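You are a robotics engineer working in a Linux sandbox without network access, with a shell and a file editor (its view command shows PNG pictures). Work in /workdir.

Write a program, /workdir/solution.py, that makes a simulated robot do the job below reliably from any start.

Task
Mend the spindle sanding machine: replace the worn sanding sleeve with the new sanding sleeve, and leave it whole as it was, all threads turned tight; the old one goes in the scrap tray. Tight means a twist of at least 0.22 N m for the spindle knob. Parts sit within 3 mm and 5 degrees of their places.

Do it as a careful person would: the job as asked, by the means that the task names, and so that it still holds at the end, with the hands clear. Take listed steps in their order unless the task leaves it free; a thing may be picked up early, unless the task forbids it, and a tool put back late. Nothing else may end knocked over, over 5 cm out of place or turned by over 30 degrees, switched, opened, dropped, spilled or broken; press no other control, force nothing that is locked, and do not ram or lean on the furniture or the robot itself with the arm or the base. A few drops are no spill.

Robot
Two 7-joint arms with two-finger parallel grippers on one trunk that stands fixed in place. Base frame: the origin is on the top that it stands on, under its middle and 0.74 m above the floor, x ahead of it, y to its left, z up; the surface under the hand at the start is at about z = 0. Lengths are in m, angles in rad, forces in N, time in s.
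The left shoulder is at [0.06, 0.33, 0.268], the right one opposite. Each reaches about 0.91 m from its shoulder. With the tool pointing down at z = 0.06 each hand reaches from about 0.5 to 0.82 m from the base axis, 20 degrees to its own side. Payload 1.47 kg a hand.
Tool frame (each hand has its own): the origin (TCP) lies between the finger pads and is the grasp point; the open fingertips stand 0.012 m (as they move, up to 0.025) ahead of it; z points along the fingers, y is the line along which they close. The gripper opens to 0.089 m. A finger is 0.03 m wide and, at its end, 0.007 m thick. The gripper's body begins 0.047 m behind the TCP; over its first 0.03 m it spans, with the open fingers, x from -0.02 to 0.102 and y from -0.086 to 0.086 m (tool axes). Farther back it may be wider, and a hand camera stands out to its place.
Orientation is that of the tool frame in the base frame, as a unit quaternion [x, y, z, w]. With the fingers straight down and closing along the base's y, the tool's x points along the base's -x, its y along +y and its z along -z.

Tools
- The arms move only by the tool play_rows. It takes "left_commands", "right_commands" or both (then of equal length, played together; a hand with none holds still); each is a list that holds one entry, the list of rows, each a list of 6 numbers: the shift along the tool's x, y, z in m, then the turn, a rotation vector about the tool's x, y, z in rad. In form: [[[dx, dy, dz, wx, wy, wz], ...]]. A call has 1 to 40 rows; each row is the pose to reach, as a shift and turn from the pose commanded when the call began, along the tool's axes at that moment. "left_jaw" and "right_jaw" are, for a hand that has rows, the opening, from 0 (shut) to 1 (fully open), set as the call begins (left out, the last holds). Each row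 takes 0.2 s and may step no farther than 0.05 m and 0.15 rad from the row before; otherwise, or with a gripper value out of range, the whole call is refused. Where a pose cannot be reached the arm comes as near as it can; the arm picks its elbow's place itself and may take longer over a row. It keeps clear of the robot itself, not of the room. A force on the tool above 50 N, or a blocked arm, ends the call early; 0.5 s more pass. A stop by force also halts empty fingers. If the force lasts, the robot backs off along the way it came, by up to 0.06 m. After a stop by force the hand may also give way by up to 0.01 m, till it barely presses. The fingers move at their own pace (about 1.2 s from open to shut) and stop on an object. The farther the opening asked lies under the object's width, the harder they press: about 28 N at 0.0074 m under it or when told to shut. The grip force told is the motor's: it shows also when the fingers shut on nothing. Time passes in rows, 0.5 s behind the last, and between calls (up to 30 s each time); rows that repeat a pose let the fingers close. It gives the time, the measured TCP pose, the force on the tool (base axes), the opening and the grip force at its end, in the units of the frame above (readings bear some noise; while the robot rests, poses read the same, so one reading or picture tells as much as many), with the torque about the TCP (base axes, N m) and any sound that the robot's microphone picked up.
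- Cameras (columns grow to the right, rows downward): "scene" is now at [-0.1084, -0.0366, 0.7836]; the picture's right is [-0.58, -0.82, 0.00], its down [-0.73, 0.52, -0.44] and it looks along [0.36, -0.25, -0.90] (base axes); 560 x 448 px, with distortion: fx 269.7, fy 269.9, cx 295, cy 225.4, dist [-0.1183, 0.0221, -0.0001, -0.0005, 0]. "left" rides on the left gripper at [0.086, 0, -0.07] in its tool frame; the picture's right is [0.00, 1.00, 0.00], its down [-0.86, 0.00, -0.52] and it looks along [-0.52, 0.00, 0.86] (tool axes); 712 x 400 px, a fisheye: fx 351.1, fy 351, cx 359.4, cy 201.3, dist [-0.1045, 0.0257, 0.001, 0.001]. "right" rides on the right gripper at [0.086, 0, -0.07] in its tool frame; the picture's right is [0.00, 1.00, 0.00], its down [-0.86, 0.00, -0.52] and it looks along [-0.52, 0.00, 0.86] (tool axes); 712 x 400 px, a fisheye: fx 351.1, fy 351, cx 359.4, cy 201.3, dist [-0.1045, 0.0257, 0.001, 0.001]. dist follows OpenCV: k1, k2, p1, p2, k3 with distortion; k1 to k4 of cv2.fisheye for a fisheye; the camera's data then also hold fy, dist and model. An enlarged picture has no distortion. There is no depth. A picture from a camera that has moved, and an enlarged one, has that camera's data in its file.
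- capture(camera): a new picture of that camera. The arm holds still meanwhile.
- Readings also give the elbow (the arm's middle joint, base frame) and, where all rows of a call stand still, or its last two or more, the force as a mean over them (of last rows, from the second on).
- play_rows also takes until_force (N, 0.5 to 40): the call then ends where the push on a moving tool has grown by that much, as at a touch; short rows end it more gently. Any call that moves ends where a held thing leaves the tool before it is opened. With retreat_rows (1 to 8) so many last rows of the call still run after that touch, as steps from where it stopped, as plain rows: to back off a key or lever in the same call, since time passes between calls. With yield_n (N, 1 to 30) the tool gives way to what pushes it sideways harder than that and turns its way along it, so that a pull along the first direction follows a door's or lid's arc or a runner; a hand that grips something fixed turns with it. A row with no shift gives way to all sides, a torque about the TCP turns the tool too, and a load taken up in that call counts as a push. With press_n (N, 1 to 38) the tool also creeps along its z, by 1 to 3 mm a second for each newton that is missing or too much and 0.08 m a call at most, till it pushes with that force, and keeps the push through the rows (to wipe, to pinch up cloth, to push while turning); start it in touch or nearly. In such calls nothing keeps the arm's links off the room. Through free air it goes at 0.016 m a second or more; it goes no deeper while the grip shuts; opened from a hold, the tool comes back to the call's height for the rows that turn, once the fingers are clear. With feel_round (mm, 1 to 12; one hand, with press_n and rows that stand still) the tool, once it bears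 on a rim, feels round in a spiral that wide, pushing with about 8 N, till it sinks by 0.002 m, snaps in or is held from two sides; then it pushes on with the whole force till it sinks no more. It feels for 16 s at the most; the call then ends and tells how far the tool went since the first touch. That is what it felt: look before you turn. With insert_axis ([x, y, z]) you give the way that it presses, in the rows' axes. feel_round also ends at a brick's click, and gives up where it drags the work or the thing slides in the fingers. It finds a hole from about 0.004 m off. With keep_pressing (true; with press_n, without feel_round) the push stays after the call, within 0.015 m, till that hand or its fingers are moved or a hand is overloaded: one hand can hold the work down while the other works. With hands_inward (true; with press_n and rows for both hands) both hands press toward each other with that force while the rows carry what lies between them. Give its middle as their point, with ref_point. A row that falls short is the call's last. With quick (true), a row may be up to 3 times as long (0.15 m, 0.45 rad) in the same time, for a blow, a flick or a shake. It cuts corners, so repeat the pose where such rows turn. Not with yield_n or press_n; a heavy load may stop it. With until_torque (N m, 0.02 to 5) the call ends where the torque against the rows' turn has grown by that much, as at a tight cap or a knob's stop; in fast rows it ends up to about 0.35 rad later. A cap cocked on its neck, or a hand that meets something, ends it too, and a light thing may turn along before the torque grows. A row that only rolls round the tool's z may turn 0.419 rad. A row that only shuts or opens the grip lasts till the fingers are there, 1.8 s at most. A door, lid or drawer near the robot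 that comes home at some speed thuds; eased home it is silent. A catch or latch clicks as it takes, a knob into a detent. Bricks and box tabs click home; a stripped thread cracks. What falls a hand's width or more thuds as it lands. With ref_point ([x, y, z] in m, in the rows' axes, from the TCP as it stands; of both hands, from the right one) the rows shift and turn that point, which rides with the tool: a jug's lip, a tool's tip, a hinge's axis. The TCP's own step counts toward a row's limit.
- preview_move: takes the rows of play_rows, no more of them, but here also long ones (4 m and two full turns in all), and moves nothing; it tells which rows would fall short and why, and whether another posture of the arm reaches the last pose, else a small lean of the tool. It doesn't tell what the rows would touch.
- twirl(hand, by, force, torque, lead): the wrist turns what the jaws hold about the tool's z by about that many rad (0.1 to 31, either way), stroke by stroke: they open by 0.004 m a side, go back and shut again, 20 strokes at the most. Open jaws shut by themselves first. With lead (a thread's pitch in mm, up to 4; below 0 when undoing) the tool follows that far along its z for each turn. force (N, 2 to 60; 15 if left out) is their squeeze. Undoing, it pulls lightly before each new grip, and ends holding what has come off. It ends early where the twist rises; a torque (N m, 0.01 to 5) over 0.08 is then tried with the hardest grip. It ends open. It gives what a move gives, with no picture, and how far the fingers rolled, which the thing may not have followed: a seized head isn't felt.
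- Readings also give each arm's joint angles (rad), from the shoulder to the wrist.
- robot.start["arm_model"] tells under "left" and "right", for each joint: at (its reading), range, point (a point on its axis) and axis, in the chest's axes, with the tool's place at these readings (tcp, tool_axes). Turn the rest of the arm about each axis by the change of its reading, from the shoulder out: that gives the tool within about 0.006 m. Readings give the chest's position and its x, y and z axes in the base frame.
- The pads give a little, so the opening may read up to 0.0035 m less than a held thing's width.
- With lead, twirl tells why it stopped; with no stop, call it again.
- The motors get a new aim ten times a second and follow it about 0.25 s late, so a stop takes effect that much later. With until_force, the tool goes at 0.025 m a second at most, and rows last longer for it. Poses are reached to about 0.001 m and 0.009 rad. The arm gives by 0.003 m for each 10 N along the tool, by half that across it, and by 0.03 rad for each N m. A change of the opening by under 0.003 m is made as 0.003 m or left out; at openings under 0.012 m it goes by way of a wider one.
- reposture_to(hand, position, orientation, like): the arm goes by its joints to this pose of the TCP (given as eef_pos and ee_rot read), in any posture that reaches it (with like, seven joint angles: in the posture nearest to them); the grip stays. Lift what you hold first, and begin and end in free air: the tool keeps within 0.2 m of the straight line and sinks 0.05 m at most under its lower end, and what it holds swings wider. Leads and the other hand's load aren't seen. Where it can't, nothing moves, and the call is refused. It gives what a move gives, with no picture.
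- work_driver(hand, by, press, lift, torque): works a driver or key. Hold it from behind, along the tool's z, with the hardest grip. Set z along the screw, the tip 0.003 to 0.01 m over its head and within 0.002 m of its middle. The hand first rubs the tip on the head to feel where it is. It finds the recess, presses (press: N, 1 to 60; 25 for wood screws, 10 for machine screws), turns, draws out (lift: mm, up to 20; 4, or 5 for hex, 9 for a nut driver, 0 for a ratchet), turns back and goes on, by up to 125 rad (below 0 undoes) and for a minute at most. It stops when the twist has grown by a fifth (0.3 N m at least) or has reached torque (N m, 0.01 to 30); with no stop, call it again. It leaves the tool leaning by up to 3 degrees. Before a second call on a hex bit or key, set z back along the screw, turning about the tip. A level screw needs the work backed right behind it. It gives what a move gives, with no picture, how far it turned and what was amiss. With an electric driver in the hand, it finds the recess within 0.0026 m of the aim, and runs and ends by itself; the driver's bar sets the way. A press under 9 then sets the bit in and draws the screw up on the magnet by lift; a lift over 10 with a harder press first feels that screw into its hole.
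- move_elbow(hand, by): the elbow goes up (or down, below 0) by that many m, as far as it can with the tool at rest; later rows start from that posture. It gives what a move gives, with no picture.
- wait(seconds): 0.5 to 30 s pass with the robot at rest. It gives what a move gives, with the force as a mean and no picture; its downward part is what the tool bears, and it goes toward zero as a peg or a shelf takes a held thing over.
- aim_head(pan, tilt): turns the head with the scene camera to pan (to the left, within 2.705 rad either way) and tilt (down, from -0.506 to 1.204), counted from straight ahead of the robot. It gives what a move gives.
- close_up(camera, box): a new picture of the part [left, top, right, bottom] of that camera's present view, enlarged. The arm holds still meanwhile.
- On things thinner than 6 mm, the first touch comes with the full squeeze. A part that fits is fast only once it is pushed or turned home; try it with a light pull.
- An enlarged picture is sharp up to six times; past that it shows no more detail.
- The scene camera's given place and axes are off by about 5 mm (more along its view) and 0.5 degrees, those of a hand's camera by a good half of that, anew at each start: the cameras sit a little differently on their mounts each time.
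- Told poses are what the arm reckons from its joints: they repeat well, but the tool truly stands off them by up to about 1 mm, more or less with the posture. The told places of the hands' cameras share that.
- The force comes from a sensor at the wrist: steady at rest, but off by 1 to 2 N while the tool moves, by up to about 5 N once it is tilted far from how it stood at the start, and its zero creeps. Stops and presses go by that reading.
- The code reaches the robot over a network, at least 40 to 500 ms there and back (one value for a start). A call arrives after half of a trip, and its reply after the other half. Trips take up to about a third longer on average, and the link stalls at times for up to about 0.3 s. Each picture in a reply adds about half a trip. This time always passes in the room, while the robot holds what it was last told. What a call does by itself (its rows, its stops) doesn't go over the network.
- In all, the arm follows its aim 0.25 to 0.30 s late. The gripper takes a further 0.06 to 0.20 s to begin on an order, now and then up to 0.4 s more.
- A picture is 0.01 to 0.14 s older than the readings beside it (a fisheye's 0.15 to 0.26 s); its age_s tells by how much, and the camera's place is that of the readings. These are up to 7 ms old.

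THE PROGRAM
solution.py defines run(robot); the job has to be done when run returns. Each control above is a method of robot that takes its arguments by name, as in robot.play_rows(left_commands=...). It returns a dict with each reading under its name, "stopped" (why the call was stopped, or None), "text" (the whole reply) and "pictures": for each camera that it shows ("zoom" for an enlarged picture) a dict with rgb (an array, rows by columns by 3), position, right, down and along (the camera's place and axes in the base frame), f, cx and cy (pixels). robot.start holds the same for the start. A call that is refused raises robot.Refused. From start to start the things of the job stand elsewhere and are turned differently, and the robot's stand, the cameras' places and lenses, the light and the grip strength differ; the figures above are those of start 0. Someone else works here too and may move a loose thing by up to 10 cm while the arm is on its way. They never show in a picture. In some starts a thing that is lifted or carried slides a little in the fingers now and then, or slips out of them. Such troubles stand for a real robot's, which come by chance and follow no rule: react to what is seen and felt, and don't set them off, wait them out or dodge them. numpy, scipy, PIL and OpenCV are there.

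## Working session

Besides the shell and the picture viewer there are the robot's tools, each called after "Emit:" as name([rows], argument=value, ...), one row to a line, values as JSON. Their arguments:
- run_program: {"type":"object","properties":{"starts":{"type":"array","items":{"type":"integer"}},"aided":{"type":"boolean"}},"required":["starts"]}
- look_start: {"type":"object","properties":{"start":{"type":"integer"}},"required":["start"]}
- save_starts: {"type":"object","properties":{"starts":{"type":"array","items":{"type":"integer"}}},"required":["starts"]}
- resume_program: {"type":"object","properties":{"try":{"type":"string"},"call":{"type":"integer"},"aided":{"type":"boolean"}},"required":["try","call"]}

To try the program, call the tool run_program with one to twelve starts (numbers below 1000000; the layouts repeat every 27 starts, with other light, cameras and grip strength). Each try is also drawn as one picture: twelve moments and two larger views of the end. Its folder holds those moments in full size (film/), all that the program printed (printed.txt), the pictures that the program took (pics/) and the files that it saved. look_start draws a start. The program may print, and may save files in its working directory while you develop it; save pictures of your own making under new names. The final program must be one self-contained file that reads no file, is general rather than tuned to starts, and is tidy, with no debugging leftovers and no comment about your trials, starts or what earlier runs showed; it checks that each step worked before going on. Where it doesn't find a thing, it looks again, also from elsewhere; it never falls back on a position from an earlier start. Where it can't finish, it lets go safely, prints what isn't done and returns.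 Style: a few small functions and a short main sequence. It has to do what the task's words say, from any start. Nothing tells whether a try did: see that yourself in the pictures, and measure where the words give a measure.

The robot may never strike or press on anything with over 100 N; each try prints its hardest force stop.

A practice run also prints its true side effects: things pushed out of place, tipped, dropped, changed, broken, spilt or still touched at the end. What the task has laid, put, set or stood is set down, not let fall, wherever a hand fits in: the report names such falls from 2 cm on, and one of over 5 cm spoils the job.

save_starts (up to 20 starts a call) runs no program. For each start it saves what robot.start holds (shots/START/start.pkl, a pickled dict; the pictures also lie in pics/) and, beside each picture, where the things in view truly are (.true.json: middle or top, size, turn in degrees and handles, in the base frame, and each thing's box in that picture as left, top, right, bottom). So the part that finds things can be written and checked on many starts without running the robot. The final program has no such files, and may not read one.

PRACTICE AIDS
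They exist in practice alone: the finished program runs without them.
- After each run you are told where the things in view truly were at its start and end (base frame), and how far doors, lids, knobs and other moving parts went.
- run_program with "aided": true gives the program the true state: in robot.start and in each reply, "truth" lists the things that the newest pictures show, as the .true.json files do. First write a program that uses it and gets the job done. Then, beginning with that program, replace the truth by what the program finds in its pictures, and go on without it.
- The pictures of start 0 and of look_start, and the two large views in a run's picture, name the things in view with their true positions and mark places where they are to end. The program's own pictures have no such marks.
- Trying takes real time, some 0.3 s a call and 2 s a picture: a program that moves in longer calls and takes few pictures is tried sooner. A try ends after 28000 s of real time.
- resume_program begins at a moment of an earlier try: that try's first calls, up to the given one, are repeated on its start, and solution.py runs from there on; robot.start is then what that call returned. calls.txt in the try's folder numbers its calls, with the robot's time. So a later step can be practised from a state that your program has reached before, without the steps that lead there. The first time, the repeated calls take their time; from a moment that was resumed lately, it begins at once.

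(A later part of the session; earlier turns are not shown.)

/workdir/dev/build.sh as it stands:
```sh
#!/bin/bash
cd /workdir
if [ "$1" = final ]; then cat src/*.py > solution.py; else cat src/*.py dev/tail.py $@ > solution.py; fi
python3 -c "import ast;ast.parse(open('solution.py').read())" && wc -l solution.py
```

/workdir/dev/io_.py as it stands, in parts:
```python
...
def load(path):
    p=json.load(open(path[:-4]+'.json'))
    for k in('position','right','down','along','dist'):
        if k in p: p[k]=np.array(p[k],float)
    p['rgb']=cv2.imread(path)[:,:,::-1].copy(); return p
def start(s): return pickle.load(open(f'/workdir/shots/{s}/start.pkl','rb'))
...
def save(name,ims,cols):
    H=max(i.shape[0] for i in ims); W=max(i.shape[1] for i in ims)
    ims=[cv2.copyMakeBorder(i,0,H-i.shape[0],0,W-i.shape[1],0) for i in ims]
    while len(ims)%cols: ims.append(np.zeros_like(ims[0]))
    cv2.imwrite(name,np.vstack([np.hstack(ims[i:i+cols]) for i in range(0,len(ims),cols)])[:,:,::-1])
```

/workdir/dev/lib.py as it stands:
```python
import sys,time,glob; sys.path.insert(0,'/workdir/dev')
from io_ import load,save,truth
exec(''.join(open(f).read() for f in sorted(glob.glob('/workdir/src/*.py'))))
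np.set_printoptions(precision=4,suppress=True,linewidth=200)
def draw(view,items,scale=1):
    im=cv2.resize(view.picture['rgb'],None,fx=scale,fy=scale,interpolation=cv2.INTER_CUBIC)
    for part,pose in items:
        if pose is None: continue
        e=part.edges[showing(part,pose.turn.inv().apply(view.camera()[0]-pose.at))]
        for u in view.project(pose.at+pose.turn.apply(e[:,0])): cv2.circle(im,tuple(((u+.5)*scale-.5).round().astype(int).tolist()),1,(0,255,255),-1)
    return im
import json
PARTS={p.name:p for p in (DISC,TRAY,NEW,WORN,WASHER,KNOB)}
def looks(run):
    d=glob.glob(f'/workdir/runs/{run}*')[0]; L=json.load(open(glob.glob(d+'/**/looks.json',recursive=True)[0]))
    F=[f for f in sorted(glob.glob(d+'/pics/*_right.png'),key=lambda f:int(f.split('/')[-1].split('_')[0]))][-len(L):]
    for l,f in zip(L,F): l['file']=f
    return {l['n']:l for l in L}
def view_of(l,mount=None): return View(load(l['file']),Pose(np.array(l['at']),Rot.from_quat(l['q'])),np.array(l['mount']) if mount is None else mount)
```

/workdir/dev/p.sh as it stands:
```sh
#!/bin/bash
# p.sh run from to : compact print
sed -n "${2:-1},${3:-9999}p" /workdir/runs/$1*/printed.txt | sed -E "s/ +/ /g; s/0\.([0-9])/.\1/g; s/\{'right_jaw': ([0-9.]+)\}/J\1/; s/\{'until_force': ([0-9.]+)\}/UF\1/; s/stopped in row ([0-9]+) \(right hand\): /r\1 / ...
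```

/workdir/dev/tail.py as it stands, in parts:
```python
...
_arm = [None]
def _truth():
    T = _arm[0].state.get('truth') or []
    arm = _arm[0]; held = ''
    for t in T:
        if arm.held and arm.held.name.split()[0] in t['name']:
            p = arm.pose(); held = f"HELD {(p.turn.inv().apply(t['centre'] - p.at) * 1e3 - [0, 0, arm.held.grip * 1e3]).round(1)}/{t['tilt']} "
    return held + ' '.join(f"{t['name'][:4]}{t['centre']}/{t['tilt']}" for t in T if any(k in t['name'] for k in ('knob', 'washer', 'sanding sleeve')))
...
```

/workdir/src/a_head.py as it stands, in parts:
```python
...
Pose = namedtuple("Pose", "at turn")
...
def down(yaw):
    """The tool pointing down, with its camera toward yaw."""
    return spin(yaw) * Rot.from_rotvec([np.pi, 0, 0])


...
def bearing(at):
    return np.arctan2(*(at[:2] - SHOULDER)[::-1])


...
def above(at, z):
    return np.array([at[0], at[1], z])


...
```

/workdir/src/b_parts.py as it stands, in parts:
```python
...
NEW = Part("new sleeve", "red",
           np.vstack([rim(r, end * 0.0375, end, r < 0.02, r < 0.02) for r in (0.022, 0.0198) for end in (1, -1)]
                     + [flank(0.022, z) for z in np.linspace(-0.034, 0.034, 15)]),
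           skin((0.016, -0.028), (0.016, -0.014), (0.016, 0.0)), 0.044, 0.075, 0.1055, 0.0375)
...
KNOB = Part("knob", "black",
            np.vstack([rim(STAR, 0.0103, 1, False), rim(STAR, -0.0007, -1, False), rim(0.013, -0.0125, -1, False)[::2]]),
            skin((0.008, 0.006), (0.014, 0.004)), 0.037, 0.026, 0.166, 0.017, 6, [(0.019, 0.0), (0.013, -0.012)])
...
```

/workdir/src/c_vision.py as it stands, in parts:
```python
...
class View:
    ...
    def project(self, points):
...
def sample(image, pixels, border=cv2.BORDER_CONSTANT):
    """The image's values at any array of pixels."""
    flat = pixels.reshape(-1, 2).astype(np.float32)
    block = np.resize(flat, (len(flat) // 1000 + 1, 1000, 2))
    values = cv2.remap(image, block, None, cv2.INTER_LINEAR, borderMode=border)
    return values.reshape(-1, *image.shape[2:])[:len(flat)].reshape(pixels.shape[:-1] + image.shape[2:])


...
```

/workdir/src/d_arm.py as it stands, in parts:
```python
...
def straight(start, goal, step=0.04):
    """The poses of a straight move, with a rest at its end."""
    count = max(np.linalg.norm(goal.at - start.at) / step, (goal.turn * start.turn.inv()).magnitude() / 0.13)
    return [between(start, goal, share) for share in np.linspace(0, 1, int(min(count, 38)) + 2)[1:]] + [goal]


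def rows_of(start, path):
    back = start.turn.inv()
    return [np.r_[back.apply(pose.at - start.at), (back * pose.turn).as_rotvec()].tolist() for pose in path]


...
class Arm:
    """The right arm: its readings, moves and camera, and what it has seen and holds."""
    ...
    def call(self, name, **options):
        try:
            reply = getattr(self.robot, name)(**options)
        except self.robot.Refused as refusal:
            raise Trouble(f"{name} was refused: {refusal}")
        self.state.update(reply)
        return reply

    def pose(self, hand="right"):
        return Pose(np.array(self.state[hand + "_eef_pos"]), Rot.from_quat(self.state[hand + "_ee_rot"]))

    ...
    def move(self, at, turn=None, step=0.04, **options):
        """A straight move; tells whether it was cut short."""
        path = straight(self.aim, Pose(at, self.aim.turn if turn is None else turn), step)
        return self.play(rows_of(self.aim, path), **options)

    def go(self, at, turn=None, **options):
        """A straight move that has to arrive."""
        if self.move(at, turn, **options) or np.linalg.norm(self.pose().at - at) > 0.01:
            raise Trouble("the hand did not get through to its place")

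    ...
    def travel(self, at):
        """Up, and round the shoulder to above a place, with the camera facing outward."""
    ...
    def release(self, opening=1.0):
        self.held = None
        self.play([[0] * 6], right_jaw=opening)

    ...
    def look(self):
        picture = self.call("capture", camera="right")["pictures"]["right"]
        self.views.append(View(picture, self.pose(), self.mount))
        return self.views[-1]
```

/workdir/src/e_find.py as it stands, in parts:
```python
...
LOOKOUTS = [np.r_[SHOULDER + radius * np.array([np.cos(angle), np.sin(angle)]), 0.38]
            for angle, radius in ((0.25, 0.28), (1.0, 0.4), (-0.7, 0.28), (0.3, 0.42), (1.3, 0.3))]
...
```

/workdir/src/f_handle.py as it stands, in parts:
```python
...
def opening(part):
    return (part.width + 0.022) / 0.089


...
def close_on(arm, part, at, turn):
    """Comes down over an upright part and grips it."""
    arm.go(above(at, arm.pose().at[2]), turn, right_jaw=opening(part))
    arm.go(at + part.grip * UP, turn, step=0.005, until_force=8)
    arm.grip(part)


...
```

View /workdir/runs/024_start1/film.png

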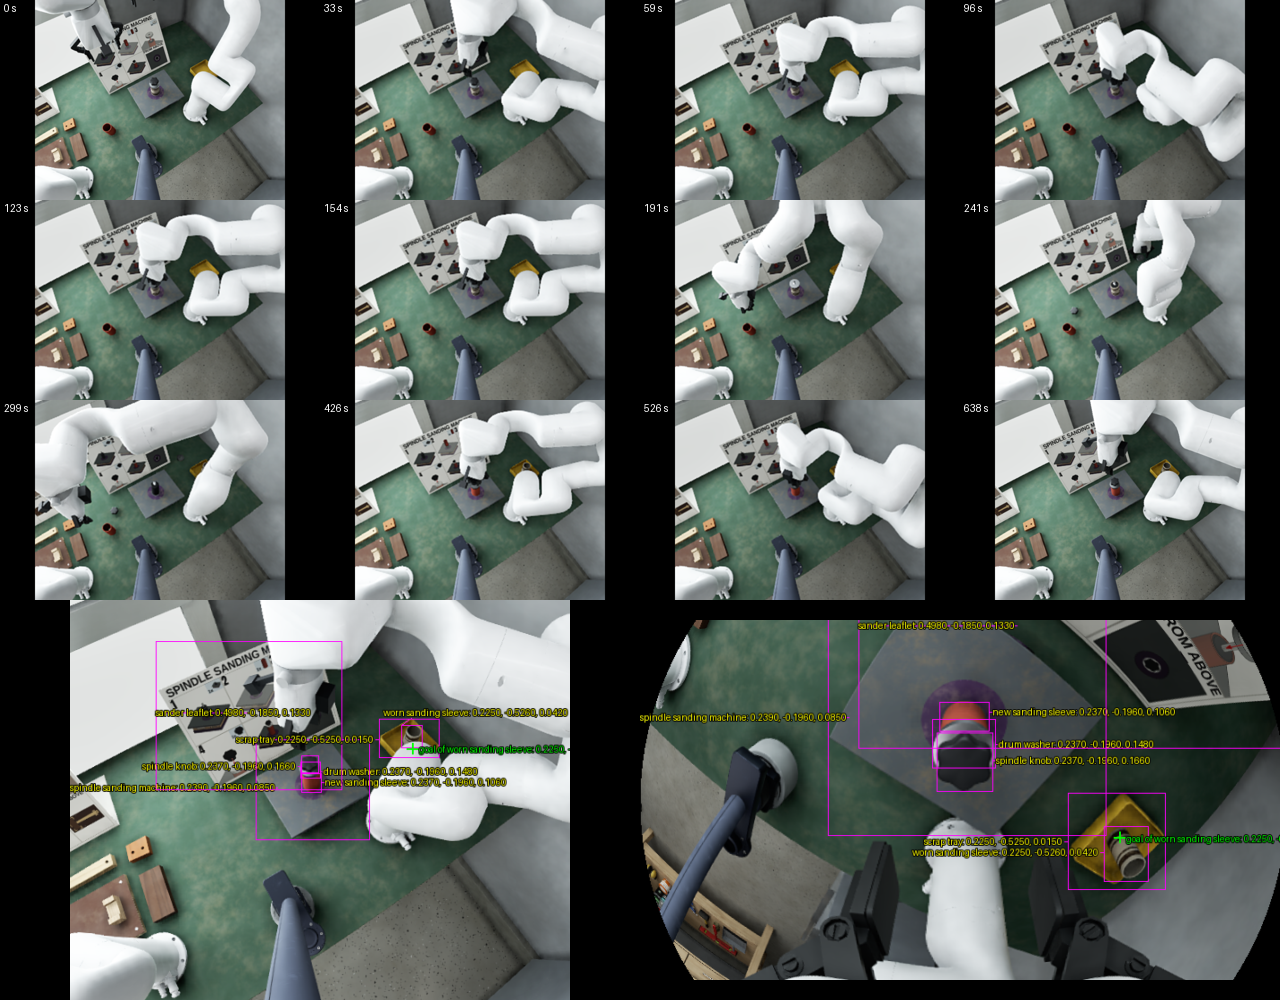

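```bash
cd /workdir; for s in 1 2 4 5; do echo "--- $s"; grep -E "HELD|in_hand" runs/024_start$s/printed.txt | sed -E 's/ new \[.*//; s/ +/ /g; s/\[ ?0\.[0-9 .-]+\] rv=\[[^]]*\]//' | cut -c1-120 | paste -sd' ' | sed 's/ #/\n#/g' | grep in_hand; done; ls runs/024_start1/film
```

```text
--- 1
#94 capture HELD [ 0.8 -0.4 -0.1]/0  * in_hand knob 0.55  rel=[0.1909 0.2561 0.3405] tip=[ 6.5593 -0. ] (0.0s) 
#117 capture HELD [-0.5 0.1 0. ]/0  * in_hand washer 0.88  rel=[-0.1085 -0.0025 0.0088] tip=[ 0.1811 -0. ] (0.0s) 
#138 capture HELD [ 0.3 -0.4 -1. ]/0  * in_hand worn sleeve 0.73  rel=[-1.0457 -0.0011 0.3019] tip=[-0.0469 -0. ] (0.0s) 
#159 capture HELD [-1. -0.4 0.3]/0  * in_hand new sleeve 0.79  rel=[ 0.1773 -0.2918 -0.8845] tip=[ 0.1198 -0. ] (0.0s) 
#182 capture HELD [-0.2 -0.1 -0.3]/0  * in_hand washer 0.68  rel=[ 0.0097 -0.0744 0.3392] tip=[-0.0863 -0. ] (0.0s) 
#205 capture HELD [ 0.2 -0.1 0.4]/0  * in_hand knob 0.63  rel=[-0.0258 -0.0604 0.401 ] tip=[ 4.2022 -0. ] (0.0s)
--- 2
#99 capture HELD [ 0.6 0.2 -0.3]/0  * in_hand knob 0.58  rel=[0.1069 0.148 0.2738] tip=[ 4.5753 -0. ] (0.0s) 
#120 capture HELD [-0.2 -0.3 -0.5]/0  * in_hand washer 0.86  rel=[-0.0355 0.0968 0.0669] tip=[ 0.4285 -0. ] (0.0s) 
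#141 capture HELD [ 1.4 -0. -0.9]/0  * in_hand worn sleeve 0.67  rel=[-0.5116 0.0531 -0.148 ] tip=[-0.4465 -0. ] (0.0s) 
#161 capture HELD [1.2 0.9 0.7]/0  * in_hand new sleeve 0.78  rel=[-0.139 0.1951 0.8795] tip=[-0.0396 -0. ] (0.0s) 
#184 capture HELD [ 0.5 0.6 -0.1]/0  * in_hand washer 0.75  rel=[-0.0006 0.1355 0.3261] tip=[ 0.3371 -0. ] (0.0s) 
#207 capture HELD [-0.3 0.7 0.3]/0  * in_hand knob 0.72  rel=[ 0.0392 0.089 -0.1361] tip=[ 4.5123 -0. ] (0.0s)
--- 4
#92 capture HELD [-0.2 -0.1 0.2]/0  * in_hand knob 0.59  rel=[ 0.0173 -0.0858 0.2207] tip=[ 4.7399 -0. ] (0.0s) 
#113 capture HELD [ 0.2 -0.6 0.6]/0  * in_hand washer 0.82  rel=[-0.073 -0.0001 0.0404] tip=[-0.2911 -0. ] (0.0s) 
#134 capture HELD [ 1.2 -0.4 -0.8]/0  * in_hand worn sleeve 0.63  rel=[-0.4712 -0.0395 0.0932] tip=[-0.7618 -0. ] (0.0s) 
#154 capture HELD [-0.1 0.1 1.7]/0  * in_hand new sleeve 0.77  rel=[0.0729 0.0008 1.1613] tip=[ 0.2491 -0. ] (0.0s) 
#177 capture HELD [-1.1 0.3 -0.3]/0  * in_hand washer 0.74  rel=[-0.1359 0.0099 -0.5562] tip=[-0.6206 -0. ] (0.0s) 
#200 capture HELD [1.6 0. 0.5]/0  * in_hand knob 0.69  rel=[ 0.1469 -0.0512 1.8249] tip=[ 7.217 -0. ] (0.0s)
--- 5
#101 capture HELD [-1.3 0.4 2.1]/0  * in_hand knob 0.54  rel=[0.1581 0.3074 2.9676] tip=[ 7.134 -0. ] (0.0s) 
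#122 capture HELD [-1.3 0.5 -0.2]/0  * in_hand washer 0.75  rel=[-0.0525 -0.0102 -0.4364] tip=[-0.4648 -0. ] (0.0s) 
#143 capture HELD [ 1.4 0.2 -1.4]/1  * in_hand worn sleeve 0.74  rel=[ 0.0546 0.1098 -0.0601] tip=[-0.2574 -0. ] (0.0s) 
#163 capture HELD [-0.5 0.9 0.6]/0  * in_hand new sleeve 0.80  rel=[ 0.1652 0.107 -0.0099] tip=[-0.2173 -0. ] (0.0s)
00_0s.png
01_33s.png
02_59s.png
03_96s.png
04_123s.png
05_154s.png
06_191s.png
07_241s.png
08_299s.png
09_426s.png
10_526s.png
11_638s.png
```

```bash
cd /workdir; cat > dev/x2.py <<'E'


def run(robot):
    arm = Arm(robot); arm.call('wait', seconds=0.5); arm.aim = arm.pose()
    arm.travel(np.array([0.3, 0.0, 0.4])); arm.look()
    print(arm.state['right_joint angles'], arm.state['right_elbow'])
E
dev/build.sh dev/x2.py; cat > dev/t13.py <<'E'
exec(open('dev/lib.py').read())
L=looks('024_start1'); l=L[317]; v=view_of(l); ims=[]
for z in (0.008,0.068):
    g=np.arange(-.13,.13,.0005); X,Y=np.meshgrid(g,g); P=np.stack([.12-Y,-.3-X,X*0+z],-1)
    im=sample(v.picture['rgb'],v.project(P))
    cv2.circle(im,(int((.03+.13)/.0005),int((.06+.13)/.0005)),int(.063/.0005),(255,0,0),1)
    ims.append(im)
save('dev/v.png',ims,2)
E
python3 dev/t13.py
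```

```text
782 solution.py
```

Emit:
resume_program(try="024_start1", call=320, aided=true)

```text
start 1: the program ran to its end; ended at 643 s after 3 calls; force stops 0; side effects: none; picture: runs/025_start1/film.png
truly, at the start (base frame, m): new sanding sleeve middle [0.198, 0.099, 0.038], turned 176.0 degrees; drum washer middle [0.24, -0.195, 0.149], turned -90.0 degrees; spindle knob middle [0.24, -0.195, 0.166], turned -90.0 degrees; worn sanding sleeve middle [0.24, -0.195, 0.106], turned -90.0 degrees; sleeve tray top [0.225, -0.525, 0.004], turned -88.0 degrees; sander leaflet middle [0.498, -0.185, 0.133], turned -89.0 degrees; spindle sanding machine middle [0.241, -0.195, 0.085], turned -90.0 degrees
truly, at the end (base frame, m): new sanding sleeve middle [0.237, -0.196, 0.106], turned 141.0 degrees; drum washer middle [0.237, -0.196, 0.148], turned -90.0 degrees; spindle knob middle [0.238, -0.196, 0.166], turned -114.0 degrees; worn sanding sleeve middle [0.225, -0.526, 0.042], turned -177.0 degrees; sleeve tray top [0.225, -0.525, 0.004], turned -88.0 degrees; spindle sanding machine middle [0.239, -0.196, 0.085], turned -90.0 degrees; sander leaflet middle [0.498, -0.185, 0.133], turned -89.0 degrees
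  #1 wait0 {'seconds': 0.5} t=638.8 p=[ 0.2372 -0.1961  0.3001] yaw=0.633 z=[-0.001  0.004] F=[0.6, -0.2, -0.1] T=0.01 w=0.0588 g=0.1  
  #2 play8  t=641.6 p=[0.3002 0.0008 0.3998] yaw=0.944 z=[0. 0.] F=[0.5, -0.3, -0.3] T=0.0 w=0.0588 g=0.1  
  #3 capture new [0.237, -0.196, 0.106]/0 drum[0.237, -0.196, 0.148]/0 spin[0.238, -0.196, 0.166]/0 worn[0.225, -0.526, 0.042]/0
[0.545, -0.222, 0.339, 1.766, 0.073, 1.585, -0.066] [0.0371, -0.3229, 0.5649]
```

View /workdir/dev/v.png

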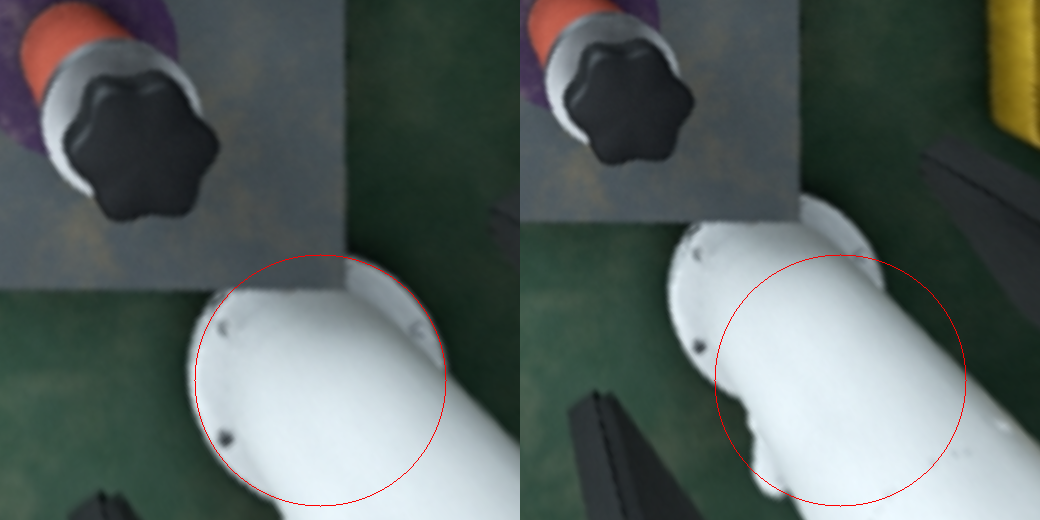

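```bash
cd /workdir; cat > dev/x2.py <<'E'


def run(robot):
    arm = Arm(robot); arm.call('wait', seconds=0.5); arm.aim = arm.pose()
    print(arm.state['right_joint angles'], arm.state['right_elbow'], arm.state['left_joint angles'], arm.state['left_elbow'], arm.state['left_eef_pos'])
    robot.capture(camera='scene')
    robot.capture(camera='left')
E
dev/build.sh dev/x2.py
```

```text
783 solution.py
```

Emit:
resume_program(try="024_start1", call=320, aided=true)

```text
start 1: the program ran to its end; ended at 641 s after 3 calls; force stops 0; side effects: spindle sander is still touched; picture: runs/026_start1/film.png
truly, at the start (base frame, m): new sanding sleeve middle [0.198, 0.099, 0.038], turned 176.0 degrees; drum washer middle [0.24, -0.195, 0.149], turned -90.0 degrees; spindle knob middle [0.24, -0.195, 0.166], turned -90.0 degrees; worn sanding sleeve middle [0.24, -0.195, 0.106], turned -90.0 degrees; sleeve tray top [0.225, -0.525, 0.004], turned -88.0 degrees; sander leaflet middle [0.498, -0.185, 0.133], turned -89.0 degrees; spindle sanding machine middle [0.241, -0.195, 0.085], turned -90.0 degrees
truly, at the end (base frame, m): new sanding sleeve middle [0.237, -0.196, 0.106], turned 141.0 degrees; drum washer middle [0.237, -0.196, 0.148], turned -90.0 degrees; spindle knob middle [0.237, -0.196, 0.166], turned -114.0 degrees; worn sanding sleeve middle [0.225, -0.526, 0.042], turned -177.0 degrees; sleeve tray top [0.225, -0.525, 0.004], turned -88.0 degrees; spindle sanding machine middle [0.239, -0.196, 0.085], turned -90.0 degrees; sander leaflet middle [0.498, -0.185, 0.133], turned -89.0 degrees; scrap tray middle [0.225, -0.525, 0.015], turned -88.0 degrees
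  #1 wait0 {'seconds': 0.5} t=638.8 p=[ 0.2372 -0.1961  0.3001] yaw=0.633 z=[-0.001  0.004] F=[0.6, -0.2, -0.1] T=0.01 w=0.0588 g=0.1  
[0.463, -0.925, 0.113, 2.541, 0.094, 1.52, -0.106] [-0.1241, -0.415, 0.486] [0.726, -0.251, -0.164, 0.88, -0.068, 2.51, -2.628] [0.0488, 0.3511, 0.5649] [0.2395, 0.25, 0.6398]
```

```bash
cd /workdir; ls runs/026_start1/pics; python3 - <<'E'
import cv2,glob,numpy as np
F=sorted(glob.glob('/workdir/runs/026_start1/pics/*.png'))
a=cv2.imread([f for f in F if 'scene' in f][-1]); b=cv2.imread([f for f in F if 'left' in f][-1])
a=cv2.resize(a[100:360,180:480],None,fx=2,fy=2,interpolation=cv2.INTER_CUBIC); b=cv2.copyMakeBorder(b,0,120,0,0,0)
cv2.imwrite('/workdir/dev/v.png',np.hstack([a,b]))
import pickle
s=pickle.load(open('/workdir/shots/1/start.pkl','rb')); print(s['arm_model']['right'])
E
```

```text
371_scene.json
371_scene.png
372_left.json
372_left.png
{'at': [1.87728, -0.60353, -1.41721, 1.58336, -0.59743, 1.64672, -2.70072], 'range': [[-3.05433, 3.05433], [-2.02458, 2.05949], [-3.05433, 3.05433], [-0.05236, 3.15905], [-3.05433, 3.05433], [-1.65806, 3.10669], [-3.05433, 3.05433]], 'point': [[0.06, -0.33, 0.0], [0.06, -0.33, 0.0], [0.1102, -0.4885, 0.2413], [0.1576, -0.4666, 0.2458], [0.4807, -0.3626, 0.3359], [0.4807, -0.3626, 0.3359], [0.5495, -0.3302, 0.239]], 'axis': [[0.0, 0.0, 1.0], [-0.9534, -0.3017, 0.0], [0.1712, -0.5411, 0.8233], [-0.3913, 0.7296, 0.5609], [0.902, 0.4249, 0.0765], [-0.4261, 0.9047, -0.0001], [0.0006, 0.0002, -1.0]], 'slides': [False, False, False, False, False, False, False], 'tcp': [0.5496, -0.3302, 0.0892], 'tool_axes': [[-1.0, 0.0006, -0.0006], [0.0006, 1.0, 0.0002], [0.0006, 0.0002, -1.0]]}
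```

View /workdir/dev/v.png

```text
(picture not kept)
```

```bash
cd /workdir; cat > dev/x2.py <<'E'


def run(robot):
    arm = Arm(robot); arm.call('wait', seconds=10); arm.aim = arm.pose()
    print(arm.state['right_joint angles'], arm.state['right_elbow'])
E
dev/build.sh dev/x2.py
```

```text
781 solution.py
```

Emit:
resume_program(try="024_start1", call=320, aided=true)

```text
start 1: the program ran to its end; ended at 649 s after 1 calls; force stops 0; side effects: spindle sander is still touched; picture: runs/027_start1/film.png
truly, at the start (base frame, m): new sanding sleeve middle [0.198, 0.099, 0.038], turned 176.0 degrees; drum washer middle [0.24, -0.195, 0.149], turned -90.0 degrees; spindle knob middle [0.24, -0.195, 0.166], turned -90.0 degrees; worn sanding sleeve middle [0.24, -0.195, 0.106], turned -90.0 degrees; sleeve tray top [0.225, -0.525, 0.004], turned -88.0 degrees; sander leaflet middle [0.498, -0.185, 0.133], turned -89.0 degrees; spindle sanding machine middle [0.241, -0.195, 0.085], turned -90.0 degrees
truly, at the end (base frame, m): new sanding sleeve middle [0.237, -0.196, 0.106], turned 141.0 degrees; drum washer middle [0.237, -0.196, 0.148], turned -90.0 degrees; spindle knob middle [0.237, -0.196, 0.166], turned -114.0 degrees; worn sanding sleeve middle [0.225, -0.526, 0.042], turned -177.0 degrees; sleeve tray top [0.225, -0.525, 0.004], turned -88.0 degrees; spindle sanding machine middle [0.239, -0.196, 0.085], turned -90.0 degrees; sander leaflet middle [0.498, -0.185, 0.133], turned -89.0 degrees; scrap tray middle [0.225, -0.525, 0.015], turned -88.0 degrees
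  #1 wait0 {'seconds': 10} t=648.3 p=[ 0.2372 -0.1961  0.3001] yaw=0.633 z=[-0.001  0.004] F=[0.6, -0.2, -0.3] T=0.0 w=0.0588 g=0.1  
[0.463, -0.925, 0.113, 2.541, 0.094, 1.52, -0.106] [-0.1241, -0.415, 0.486]
```

```bash
cd /workdir; cat > dev/x2.py <<'E'


def run(robot):
    arm = Arm(robot); arm.call('wait', seconds=0.5); arm.aim = arm.pose()
    arm.go(above(arm.aim.at, 0.42))
    print(arm.state['right_joint angles'], arm.state['right_elbow'])
E
dev/build.sh dev/x2.py
```

```text
782 solution.py
```

Emit:
resume_program(try="024_start1", call=320, aided=true)

```text
start 1: the program ran to its end; ended at 641 s after 2 calls; force stops 0; side effects: spindle sander is still touched; picture: runs/028_start1/film.png
truly, at the start (base frame, m): new sanding sleeve middle [0.198, 0.099, 0.038], turned 176.0 degrees; drum washer middle [0.24, -0.195, 0.149], turned -90.0 degrees; spindle knob middle [0.24, -0.195, 0.166], turned -90.0 degrees; worn sanding sleeve middle [0.24, -0.195, 0.106], turned -90.0 degrees; sleeve tray top [0.225, -0.525, 0.004], turned -88.0 degrees; sander leaflet middle [0.498, -0.185, 0.133], turned -89.0 degrees; spindle sanding machine middle [0.241, -0.195, 0.085], turned -90.0 degrees
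truly, at the end (base frame, m): new sanding sleeve middle [0.237, -0.196, 0.106], turned 141.0 degrees; drum washer middle [0.237, -0.196, 0.148], turned -90.0 degrees; spindle knob middle [0.237, -0.196, 0.166], turned -114.0 degrees; worn sanding sleeve middle [0.225, -0.526, 0.042], turned -177.0 degrees; sleeve tray top [0.225, -0.525, 0.004], turned -88.0 degrees; spindle sanding machine middle [0.239, -0.196, 0.085], turned -90.0 degrees; sander leaflet middle [0.498, -0.185, 0.133], turned -89.0 degrees
  #1 wait0 {'seconds': 0.5} t=638.8 p=[ 0.2372 -0.1961  0.3001] yaw=0.633 z=[-0.001  0.004] F=[0.6, -0.2, -0.1] T=0.01 w=0.0588 g=0.1  
  #2 play4  t=640.8 p=[ 0.2375 -0.1955  0.4199] yaw=0.633 z=[-0.001  0.004] F=[0.5, -0.4, -0.3] T=0.0 w=0.0588 g=0.0  
[0.447, -0.791, 0.098, 2.122, 0.073, 1.805, -0.099] [-0.097, -0.4, 0.5111]
```

```bash
cd /workdir; for s in 1 2 4 5; do echo "--- $s"; grep -E "measure machine|^== (un|take|fit|screw|tight)" runs/024_start$s/printed.txt | sed -E 's/ \* measure machine [0-9.]+ \[ ?//; s/ +0.068.*//; s/ t=.*//; s/ +/ /g; s/0\./\./g' | paste -sd'|' ; done; cat > dev/x2.py <<'E'


def run(robot):
    arm = Arm(robot); arm.call('wait', seconds=0.5); arm.aim = arm.pose()
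    arm.travel(np.array([0.32, -0.45, 0.42]))
    print(arm.state['right_joint angles'], arm.state['right_elbow'])
E
dev/build.sh dev/x2.py
```

```text
--- 1
.236 -.1977|.2361 -.1978|.2368 -.1918|.2362 -.1978|.2429 -.1984|== unscrew knob|.2402 -.1951|.2401 -.1952|== take_off washer|.24 -.1953|.2395 -.1953|== take_off worn sleeve|.2396 -.1953|.2398 -.1952|== fit new sleeve|.2389 -.1961|.2391 -.1959|.2389 -.1959|.2389 -.1956|== fit washer|.2388 -.1957|.2389 -.1958|.239 -.196|.239 -.1958|== screw_on knob|.2388 -.196|.239 -.1957|== tighten |.2377 -.1958|.2376 -.1957
--- 2
.2877 -.1918|.2878 -.1918|.2912 -.1938|.2879 -.193|.2867 -.1968|== unscrew knob|.2889 -.1953|.2891 -.1953|== take_off washer|.2888 -.196|.2894 -.1956|== take_off worn sleeve|.2886 -.1954|.2892 -.1955|== fit new sleeve|.2882 -.1965|.2882 -.1965|.2882 -.1963|.2885 -.1961|== fit washer|.2883 -.1963|.2883 -.1964|.2882 -.1965|.2885 -.1964|== screw_on knob|.2882 -.1964|.2885 -.1959|== tighten |.289 -.1978|.2894 -.1975
--- 4
.2904 -.1934|.2904 -.1934|.2907 -.1955|.29 -.1943|.2887 -.1952|== unscrew knob|.2896 -.1953|.2897 -.1952|== take_off washer|.2893 -.1955|.2897 -.1952|== take_off worn sleeve|.2893 -.1955|.2896 -.1953|== fit new sleeve|.2884 -.1963|.2883 -.1962|.2883 -.1961|.2884 -.196|== fit washer|.2882 -.1961|.2884 -.1961|.288 -.1962|.2885 -.1962|== screw_on knob|.288 -.196|.2886 -.1965|== tighten |.2874 -.2006|.2877 -.2008
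--- 5
.2354 -.1939|.2354 -.1939|.2403 -.1894|.236 -.1946|.2407 -.1988|== unscrew knob|.2405 -.1944|.2405 -.1942|== take_off washer|.241 -.1942|.2411 -.1941|== take_off worn sleeve|.2411 -.1942|.2413 -.1936|== fit new sleeve|.2401 -.195|.2395 -.1951|.2398 -.1949|.2399 -.195
782 solution.py
```

Emit:
resume_program(try="024_start1", call=320, aided=true)

```text
start 1: the program ran to its end; ended at 642 s after 2 calls; force stops 0; side effects: none; picture: runs/029_start1/film.png
truly, at the start (base frame, m): new sanding sleeve middle [0.198, 0.099, 0.038], turned 176.0 degrees; drum washer middle [0.24, -0.195, 0.149], turned -90.0 degrees; spindle knob middle [0.24, -0.195, 0.166], turned -90.0 degrees; worn sanding sleeve middle [0.24, -0.195, 0.106], turned -90.0 degrees; sleeve tray top [0.225, -0.525, 0.004], turned -88.0 degrees; sander leaflet middle [0.498, -0.185, 0.133], turned -89.0 degrees; spindle sanding machine middle [0.241, -0.195, 0.085], turned -90.0 degrees
truly, at the end (base frame, m): new sanding sleeve middle [0.237, -0.196, 0.106], turned 141.0 degrees; drum washer middle [0.237, -0.196, 0.148], turned -90.0 degrees; spindle knob middle [0.237, -0.196, 0.166], turned -114.0 degrees; worn sanding sleeve middle [0.225, -0.526, 0.042], turned -177.0 degrees; sleeve tray top [0.225, -0.525, 0.004], turned -88.0 degrees; scrap tray middle [0.225, -0.525, 0.015], turned -88.0 degrees
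  #1 wait0 {'seconds': 0.5} t=638.8 p=[ 0.2372 -0.1961  0.3001] yaw=0.633 z=[-0.001  0.004] F=[0.6, -0.2, -0.1] T=0.01 w=0.0588 g=0.1  
  #2 play10  t=642.0 p=[ 0.3204 -0.45    0.42  ] yaw=-0.431 z=[-0.001  0.004] F=[0.6, -0.4, -0.3] T=-0.01 w=0.0588 g=0.1  
[-0.035, -0.607, -0.243, 2.007, -0.136, 1.73, 0.175] [-0.0661, -0.3378, 0.5379]
```

```bash
cd /workdir; grep mount runs/024_start1/printed.txt; cat > dev/x2.py <<'E'


def run(robot):
    arm = Arm(robot); arm.call('wait', seconds=0.5); arm.aim = arm.pose(); end = arm.aim
    at = np.array([0.2376, -0.1957, KNOB.seat])
    close_on(arm, KNOB, at, down(np.radians(35.6)))
    arm.move(arm.aim.at + [0.004, 0.001, 0], step=0.001)
    arm.release(opening(KNOB)); arm.go(above(arm.aim.at, 0.3)); arm.go(*end)
    print(arm.state['right_joint angles'], arm.state['right_elbow'])
E
dev/build.sh dev/x2.py
```

```text
   mount [-0.3775 -2.1883 -7.4722 -0.8053  0.8203]
  #267 play11 {'until_torque': 0.15} t=559.5 p=[ 0.2378 -0.1959  0.1836] yaw=-0.974 z=[-0.001 -0.002] F=[-3.4, -3.4, 3.1] T=-0.02 w=0.0364 g=27.6 STOP stopped in row 11 (right hand): the torque grew by the amount asked; the commanded pose is now the measured one 
785 solution.py
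```

Emit:
resume_program(try="024_start1", call=320, aided=true)

```text
start 1: the program ran to its end; ended at 657 s after 8 calls; force stops 0; side effects: none; picture: runs/030_start1/film.png
truly, at the start (base frame, m): new sanding sleeve middle [0.198, 0.099, 0.038], turned 176.0 degrees; drum washer middle [0.24, -0.195, 0.149], turned -90.0 degrees; spindle knob middle [0.24, -0.195, 0.166], turned -90.0 degrees; worn sanding sleeve middle [0.24, -0.195, 0.106], turned -90.0 degrees; sleeve tray top [0.225, -0.525, 0.004], turned -88.0 degrees; sander leaflet middle [0.498, -0.185, 0.133], turned -89.0 degrees; spindle sanding machine middle [0.241, -0.195, 0.085], turned -90.0 degrees
truly, at the end (base frame, m): new sanding sleeve middle [0.239, -0.196, 0.106], turned 141.0 degrees; drum washer middle [0.239, -0.195, 0.148], turned -90.0 degrees; spindle knob middle [0.24, -0.195, 0.166], turned -114.0 degrees; worn sanding sleeve middle [0.225, -0.526, 0.042], turned -177.0 degrees; sleeve tray top [0.225, -0.525, 0.004], turned -88.0 degrees; spindle sanding machine middle [0.241, -0.195, 0.085], turned -90.0 degrees; sander leaflet middle [0.498, -0.185, 0.133], turned -89.0 degrees; scrap tray middle [0.225, -0.525, 0.015], turned -88.0 degrees
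  #1 wait0 {'seconds': 0.5} t=638.8 p=[ 0.2372 -0.1961  0.3001] yaw=0.633 z=[-0.001  0.004] F=[0.6, -0.2, -0.1] T=0.01 w=0.0588 g=0.1  
  #2 play2 {'right_jaw': 0.66} t=640.4 p=[ 0.2379 -0.1952  0.3   ] yaw=0.624 z=[0.001 0.003] F=[0.6, -0.3, -0.3] T=0.01 w=0.0588 g=0.1  
  #3 play25 {'until_force': 8} t=646.4 p=[ 0.2381 -0.1962  0.1832] yaw=0.624 z=[-0.001  0.004] F=[0.5, -0.4, -0.1] T=0.0 w=0.0588 g=0.0  
  #4 play1 {'right_jaw': 0.0} t=648.4 p=[ 0.2379 -0.1956  0.1835] yaw=0.624 z=[-0.001  0.004] F=[-0.2, 2.5, -0.4] T=-0.17 w=0.0364 g=27.9  
  #5 play6  t=650.6 p=[ 0.2401 -0.1951  0.1834] yaw=0.622 z=[-0.006  0.   ] F=[-6.0, 0.3, 1.0] T=0.1 w=0.0364 g=28.3  
  #6 play1 {'right_jaw': 0.66} t=653.5 p=[ 0.2402 -0.1951  0.1834] yaw=0.622 z=[-0.006  0.   ] F=[0.6, -0.4, 0.0] T=0.0 w=0.0583 g=0.0  
  #7 play4  t=655.4 p=[ 0.2418 -0.1945  0.3   ] yaw=0.624 z=[ 0.003 -0.001] F=[0.5, -0.4, -0.4] T=-0.01 w=0.0583 g=0.0  
  #8 play2  t=656.8 p=[ 0.2375 -0.1959  0.2997] yaw=0.633 z=[ 0.003 -0.001] F=[0.8, -0.3, -0.4] T=0.0 w=0.0583 g=0.0  
[0.457, -0.923, 0.12, 2.539, 0.094, 1.52, -0.106] [-0.124, -0.414, 0.486]
```

```bash
cd /workdir; for s in 1 2 4; do echo "--- $s"; n=$(grep -n "== screw_on" runs/024_start$s/printed.txt | cut -d: -f1); W=150 dev/p.sh 024_start$s $n | grep -vE "wait0|capture|^ \*|== twist|J\.56|J\.0" | sed -E 's/t=[0-9.]+ //; s/z=\[[^]]*\] //; s/ STOP.*/ STOP/; s/\{.until_torque.: .15\}/UT/' | awk '/UT|press|tighten|->|UF|feel/{print; next} /play1 p/{print}' | cut -c1-110 | tail -${N:-24}; done
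```

```text
--- 1
 -> True
 #217 play11 UT p=[ .2372 -.1942 .1887] yaw=-.935 F=[-5.9, 2.0, -.1] T=.04 w=.0364 
 #222 play11 UT p=[ .2375 -.1948 .1888] yaw=-.950 F=[-3.7, 1.1, .4] T=.03 w=.0364 
 #227 play11 UT p=[ .2374 -.1944 .188 ] yaw=-.959 F=[-5.1, 5.2, -.3] T=.04 w=.0364 
 #232 play11 UT p=[ .2377 -.1952 .1882] yaw=-.963 F=[1.0, -.2, -.4] T=.04 w=.0364 
 #237 play11 UT p=[ .2374 -.195 .1873] yaw=-.965 F=[.3, 6.3, -.1] T=.05 w=.0364 
 #242 play11 UT p=[ .2375 -.195 .1873] yaw=-.969 F=[-2.4, 3.0, -.2] T=.04 w=.0364 
 #247 play11 UT p=[ .2376 -.1954 .1866] yaw=-.974 F=[2.7, 2.4, -.3] T=.04 w=.0364 
 #252 play11 UT p=[ .2375 -.1949 .185 ] yaw=-.978 F=[-1.4, 3.0, -.3] T=.04 w=.0364 
 #257 play11 UT p=[ .2374 -.195 .1841] yaw=-.983 F=[-5.2, 1.7, -.5] T=.03 w=.0364 
 #262 play11 UT p=[ .2376 -.1959 .1836] yaw=-.985 F=[6.1, 1.3, -.4] T=.0 w=.0364 
 #267 play11 UT p=[ .2378 -.1959 .1836] yaw=-.974 F=[-3.4, -3.4, 3.1] T=-.02 w=.0364 STOP
== tighten t=559.5
 -> -.015000000000000005
 #279 play1 p=[ .2377 -.1958 .1832] yaw=.878 F=[1.2, .4, -.4] T=.4 w=.0364 
 -> .06
 #286 play1 p=[ .2377 -.1958 .1832] yaw=.815 F=[-.1, .0, .0] T=.64 w=.0364 
 -> .13833333333333334
 #293 play1 p=[ .2377 -.1958 .1831] yaw=.749 F=[1.4, -1.8, -.3] T=.57 w=.0364 
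 -> .2533333333333333
 #300 play1 p=[ .2377 -.1958 .1831] yaw=.683 F=[.7, -.1, -.3] T=1.01 w=.0367 
 -> .26999999999999996
 #307 play1 p=[ .2377 -.1956 .1827] yaw=.622 F=[.8, -2.0, .0] T=1.09 w=.0367 
 -> .5433333333333333
--- 2
 #208 play5 UF8 p=[ .2893 -.1971 .2024] yaw=2.103 F=[.4, -.4, -.7] T=.01 w=.0364 
 #209 play10 UF4 p=[ .2895 -.1974 .1931] yaw=2.103 F=[-.1, -.6, .2] T=.0 w=.0364 STOP
 #210 play21 {'until_torque': .15, 'press_n': 4} p=[ .2891 -.197 .1901] yaw=-1.036 F=[-4.0, -2.0, 4.7] T=.03 w
 #212 play1 p=[ .2892 -.197 .1902] yaw=-1.035 F=[-3.1, -3.1, 2.1] T=-.02 w=.0364 
 -> True
 #217 play11 UT p=[ .2883 -.1953 .1905] yaw=-1.036 F=[-4.1, 5.9, .2] T=.03 w=.0364 
 #222 play11 UT p=[ .2887 -.196 .1899] yaw=-1.038 F=[-4.5, 6.0, .2] T=.01 w=.0364 
 #227 play11 UT p=[ .2886 -.1957 .1894] yaw=-1.050 F=[-3.4, 5.2, -.1] T=.03 w=.0364 
 #232 play11 UT p=[ .2884 -.1957 .1892] yaw=-1.049 F=[-2.9, 6.1, -.1] T=.03 w=.0364 
 #237 play11 UT p=[ .2887 -.1962 .1885] yaw=-1.052 F=[-2.7, .6, -.3] T=.02 w=.0364 
 #242 play11 UT p=[ .2887 -.196 .1871] yaw=-1.054 F=[-.4, 3.9, .0] T=.03 w=.0364 
 #247 play11 UT p=[ .2887 -.1958 .1869] yaw=-1.063 F=[-3.6, 5.2, -.1] T=.03 w=.0364 
 #252 play11 UT p=[ .2885 -.1958 .1859] yaw=-1.071 F=[-3.0, 5.0, -.1] T=.03 w=.0364 
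 #257 play11 UT p=[ .2888 -.196 .1854] yaw=-1.077 F=[2.2, 4.6, -.2] T=.0 w=.0364 
 #262 play11 UT p=[ .2887 -.1956 .1841] yaw=-1.079 F=[-2.0, 6.9, -.1] T=.04 w=.0364 
 #267 play11 UT p=[ .2888 -.1963 .1835] yaw=-1.094 F=[-4.1, -1.1, .2] T=-.05 w=.0364 
 #272 play11 UT p=[ .2891 -.1969 .1846] yaw=1.644 F=[.6, -.8, -.1] T=-.21 w=.0364 STOP
== tighten t=485.0
 -> .2133333333333333
 #284 play1 p=[ .289 -.1971 .1843] yaw=.356 F=[-3.1, 1.4, 2.1] T=.77 w=.0364 
 -> .26666666666666666
 #291 play1 p=[ .2895 -.1971 .1841] yaw=.295 F=[1.3, -.8, -.2] T=.9 w=.0367 
 -> .48500000000000004
--- 4
 -> True
 #212 play11 UT p=[ .2913 -.199 .1904] yaw=-1.045 F=[6.1, 3.9, -.4] T=.04 w=.0364 
 #217 play11 UT p=[ .2903 -.203 .1903] yaw=-1.049 F=[.6, -6.9, 1.0] T=.03 w=.0364 
 #222 play11 UT p=[ .2899 -.2023 .1889] yaw=-1.050 F=[-2.3, -5.8, -.1] T=.03 w=.0364 
 #227 play11 UT p=[ .2898 -.2025 .1883] yaw=-1.056 F=[-3.4, -4.9, 1.8] T=.02 w=.0364 
 #232 play11 UT p=[ .2893 -.2019 .1867] yaw=-1.061 F=[-5.1, -7.4, 1.6] T=.03 w=.0364 
 #237 play11 UT p=[ .2898 -.2022 .186 ] yaw=-1.075 F=[-4.1, -7.0, .1] T=.03 w=.0364 
 #242 play11 UT p=[ .2899 -.2022 .186 ] yaw=-1.079 F=[-2.9, -7.3, 2.5] T=-.03 w=.0364 
 #247 play11 UT p=[ .2896 -.2019 .1845] yaw=-1.091 F=[.6, -4.7, .1] T=.02 w=.0364 
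 #252 play11 UT p=[ .2895 -.2017 .1837] yaw=-1.089 F=[-.1, -3.4, -.1] T=.02 w=.0364 
 #257 play11 UT p=[ .29 -.2026 .1832] yaw=-1.101 F=[-4.8, -9.2, 2.9] T=-.01 w=.0364 
 #262 play11 UT p=[ .2897 -.2017 .1819] yaw=-1.122 F=[2.1, -3.3, -.2] T=-.04 w=.0364 
 #267 play11 UT p=[ .2896 -.2019 .1823] yaw=-1.126 F=[2.6, -2.8, .2] T=-.07 w=.0364 
 #272 play11 UT p=[ .2895 -.2016 .1822] yaw=1.943 F=[-1.5, .9, .4] T=-.02 w=.0364 STOP
== tighten t=464.6
 -> .09000000000000001
 #284 play1 p=[ .29 -.2006 .1841] yaw=.654 F=[2.9, -3.8, .2] T=.38 w=.0364 
 -> .26000000000000006
 #291 play1 p=[ .2898 -.2003 .1842] yaw=.582 F=[-.4, -3.4, 1.5] T=.77 w=.0364 
 -> .26333333333333336
 #298 play1 p=[ .29 -.1997 .184 ] yaw=.522 F=[-.4, -1.3, 1.1] T=.84 w=.0367 
 -> .34
 #305 play1 p=[ .2896 -.1997 .1838] yaw=.452 F=[1.4, -.5, -.2] T=1.0 w=.0367 
 -> .42500000000000004
```

```bash
cd /workdir; cat > dev/x3.py <<'E'


def run(robot):
    Arm.call = _call
    arm = Arm(robot); _arm[0] = arm
    left = arm.pose("left")
    arm.call("play_rows", left_commands=[rows_of(left, straight(left, Pose(np.array([0.24, 0.25, 0.64]), down(np.pi))))])
    arm.move(above(arm.pose().at, 0.4), right_jaw=1.0)
    arm.call("reposture_to", hand="right", position=LOOKOUTS[0].tolist(),
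             orientation=down(bearing(LOOKOUTS[0])).as_quat().tolist(), like=[0.25, -0.6, 0, 2.1, 0, 1.6, 0])
    arm.aim = arm.pose(); arm.look()
    def T(k): return [t for t in arm.state['truth'] if k in t['name']][0]
    def rel():
        t = T('new'); p = arm.pose()
        return f"{(p.turn.inv().apply(t['centre'] - p.at) * 1e3 - [0, 0, 37.5]).round().astype(int)}/{t['tilt']}".replace('  ', ' ')
    home, foot = np.array(T('new')['centre']), np.array(T('knob')['centre'])
    try:
        for k in range(4):
            arm.travel(home); arm.look(); at = np.array(T('new')['centre']); out = []
            if np.linalg.norm(at - home) > 0.004: out.append(f'MOVED {at - home}')
            close_on(arm, NEW, at, down(bearing(at))); out.append(rel())
            try:
                for z in (0.12, 0.18, 0.27): arm.go(above(at, z)); out.append(rel())
                arm.travel(above(foot, 0.27)); out.append(rel())
                arm.travel(above(at, 0.27)); out.append(rel())
                arm.go(above(at, 0.09)); out.append(rel())
            finally: print(k, arm.state['t'], ' '.join(out))
            arm.move(above(at, 0.07), step=0.002, until_force=3); arm.release(); home = at
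    except Trouble as e:
        print(e, arm.state['t'], arm.state['stopped'], arm.pose().at, arm.width, arm.state['text'][-200:].split('\n')[-1]); arm.call('wait', seconds=3); arm.look(); print(_truth())
E
dev/build.sh dev/x3.py
```

```text
806 solution.py
```

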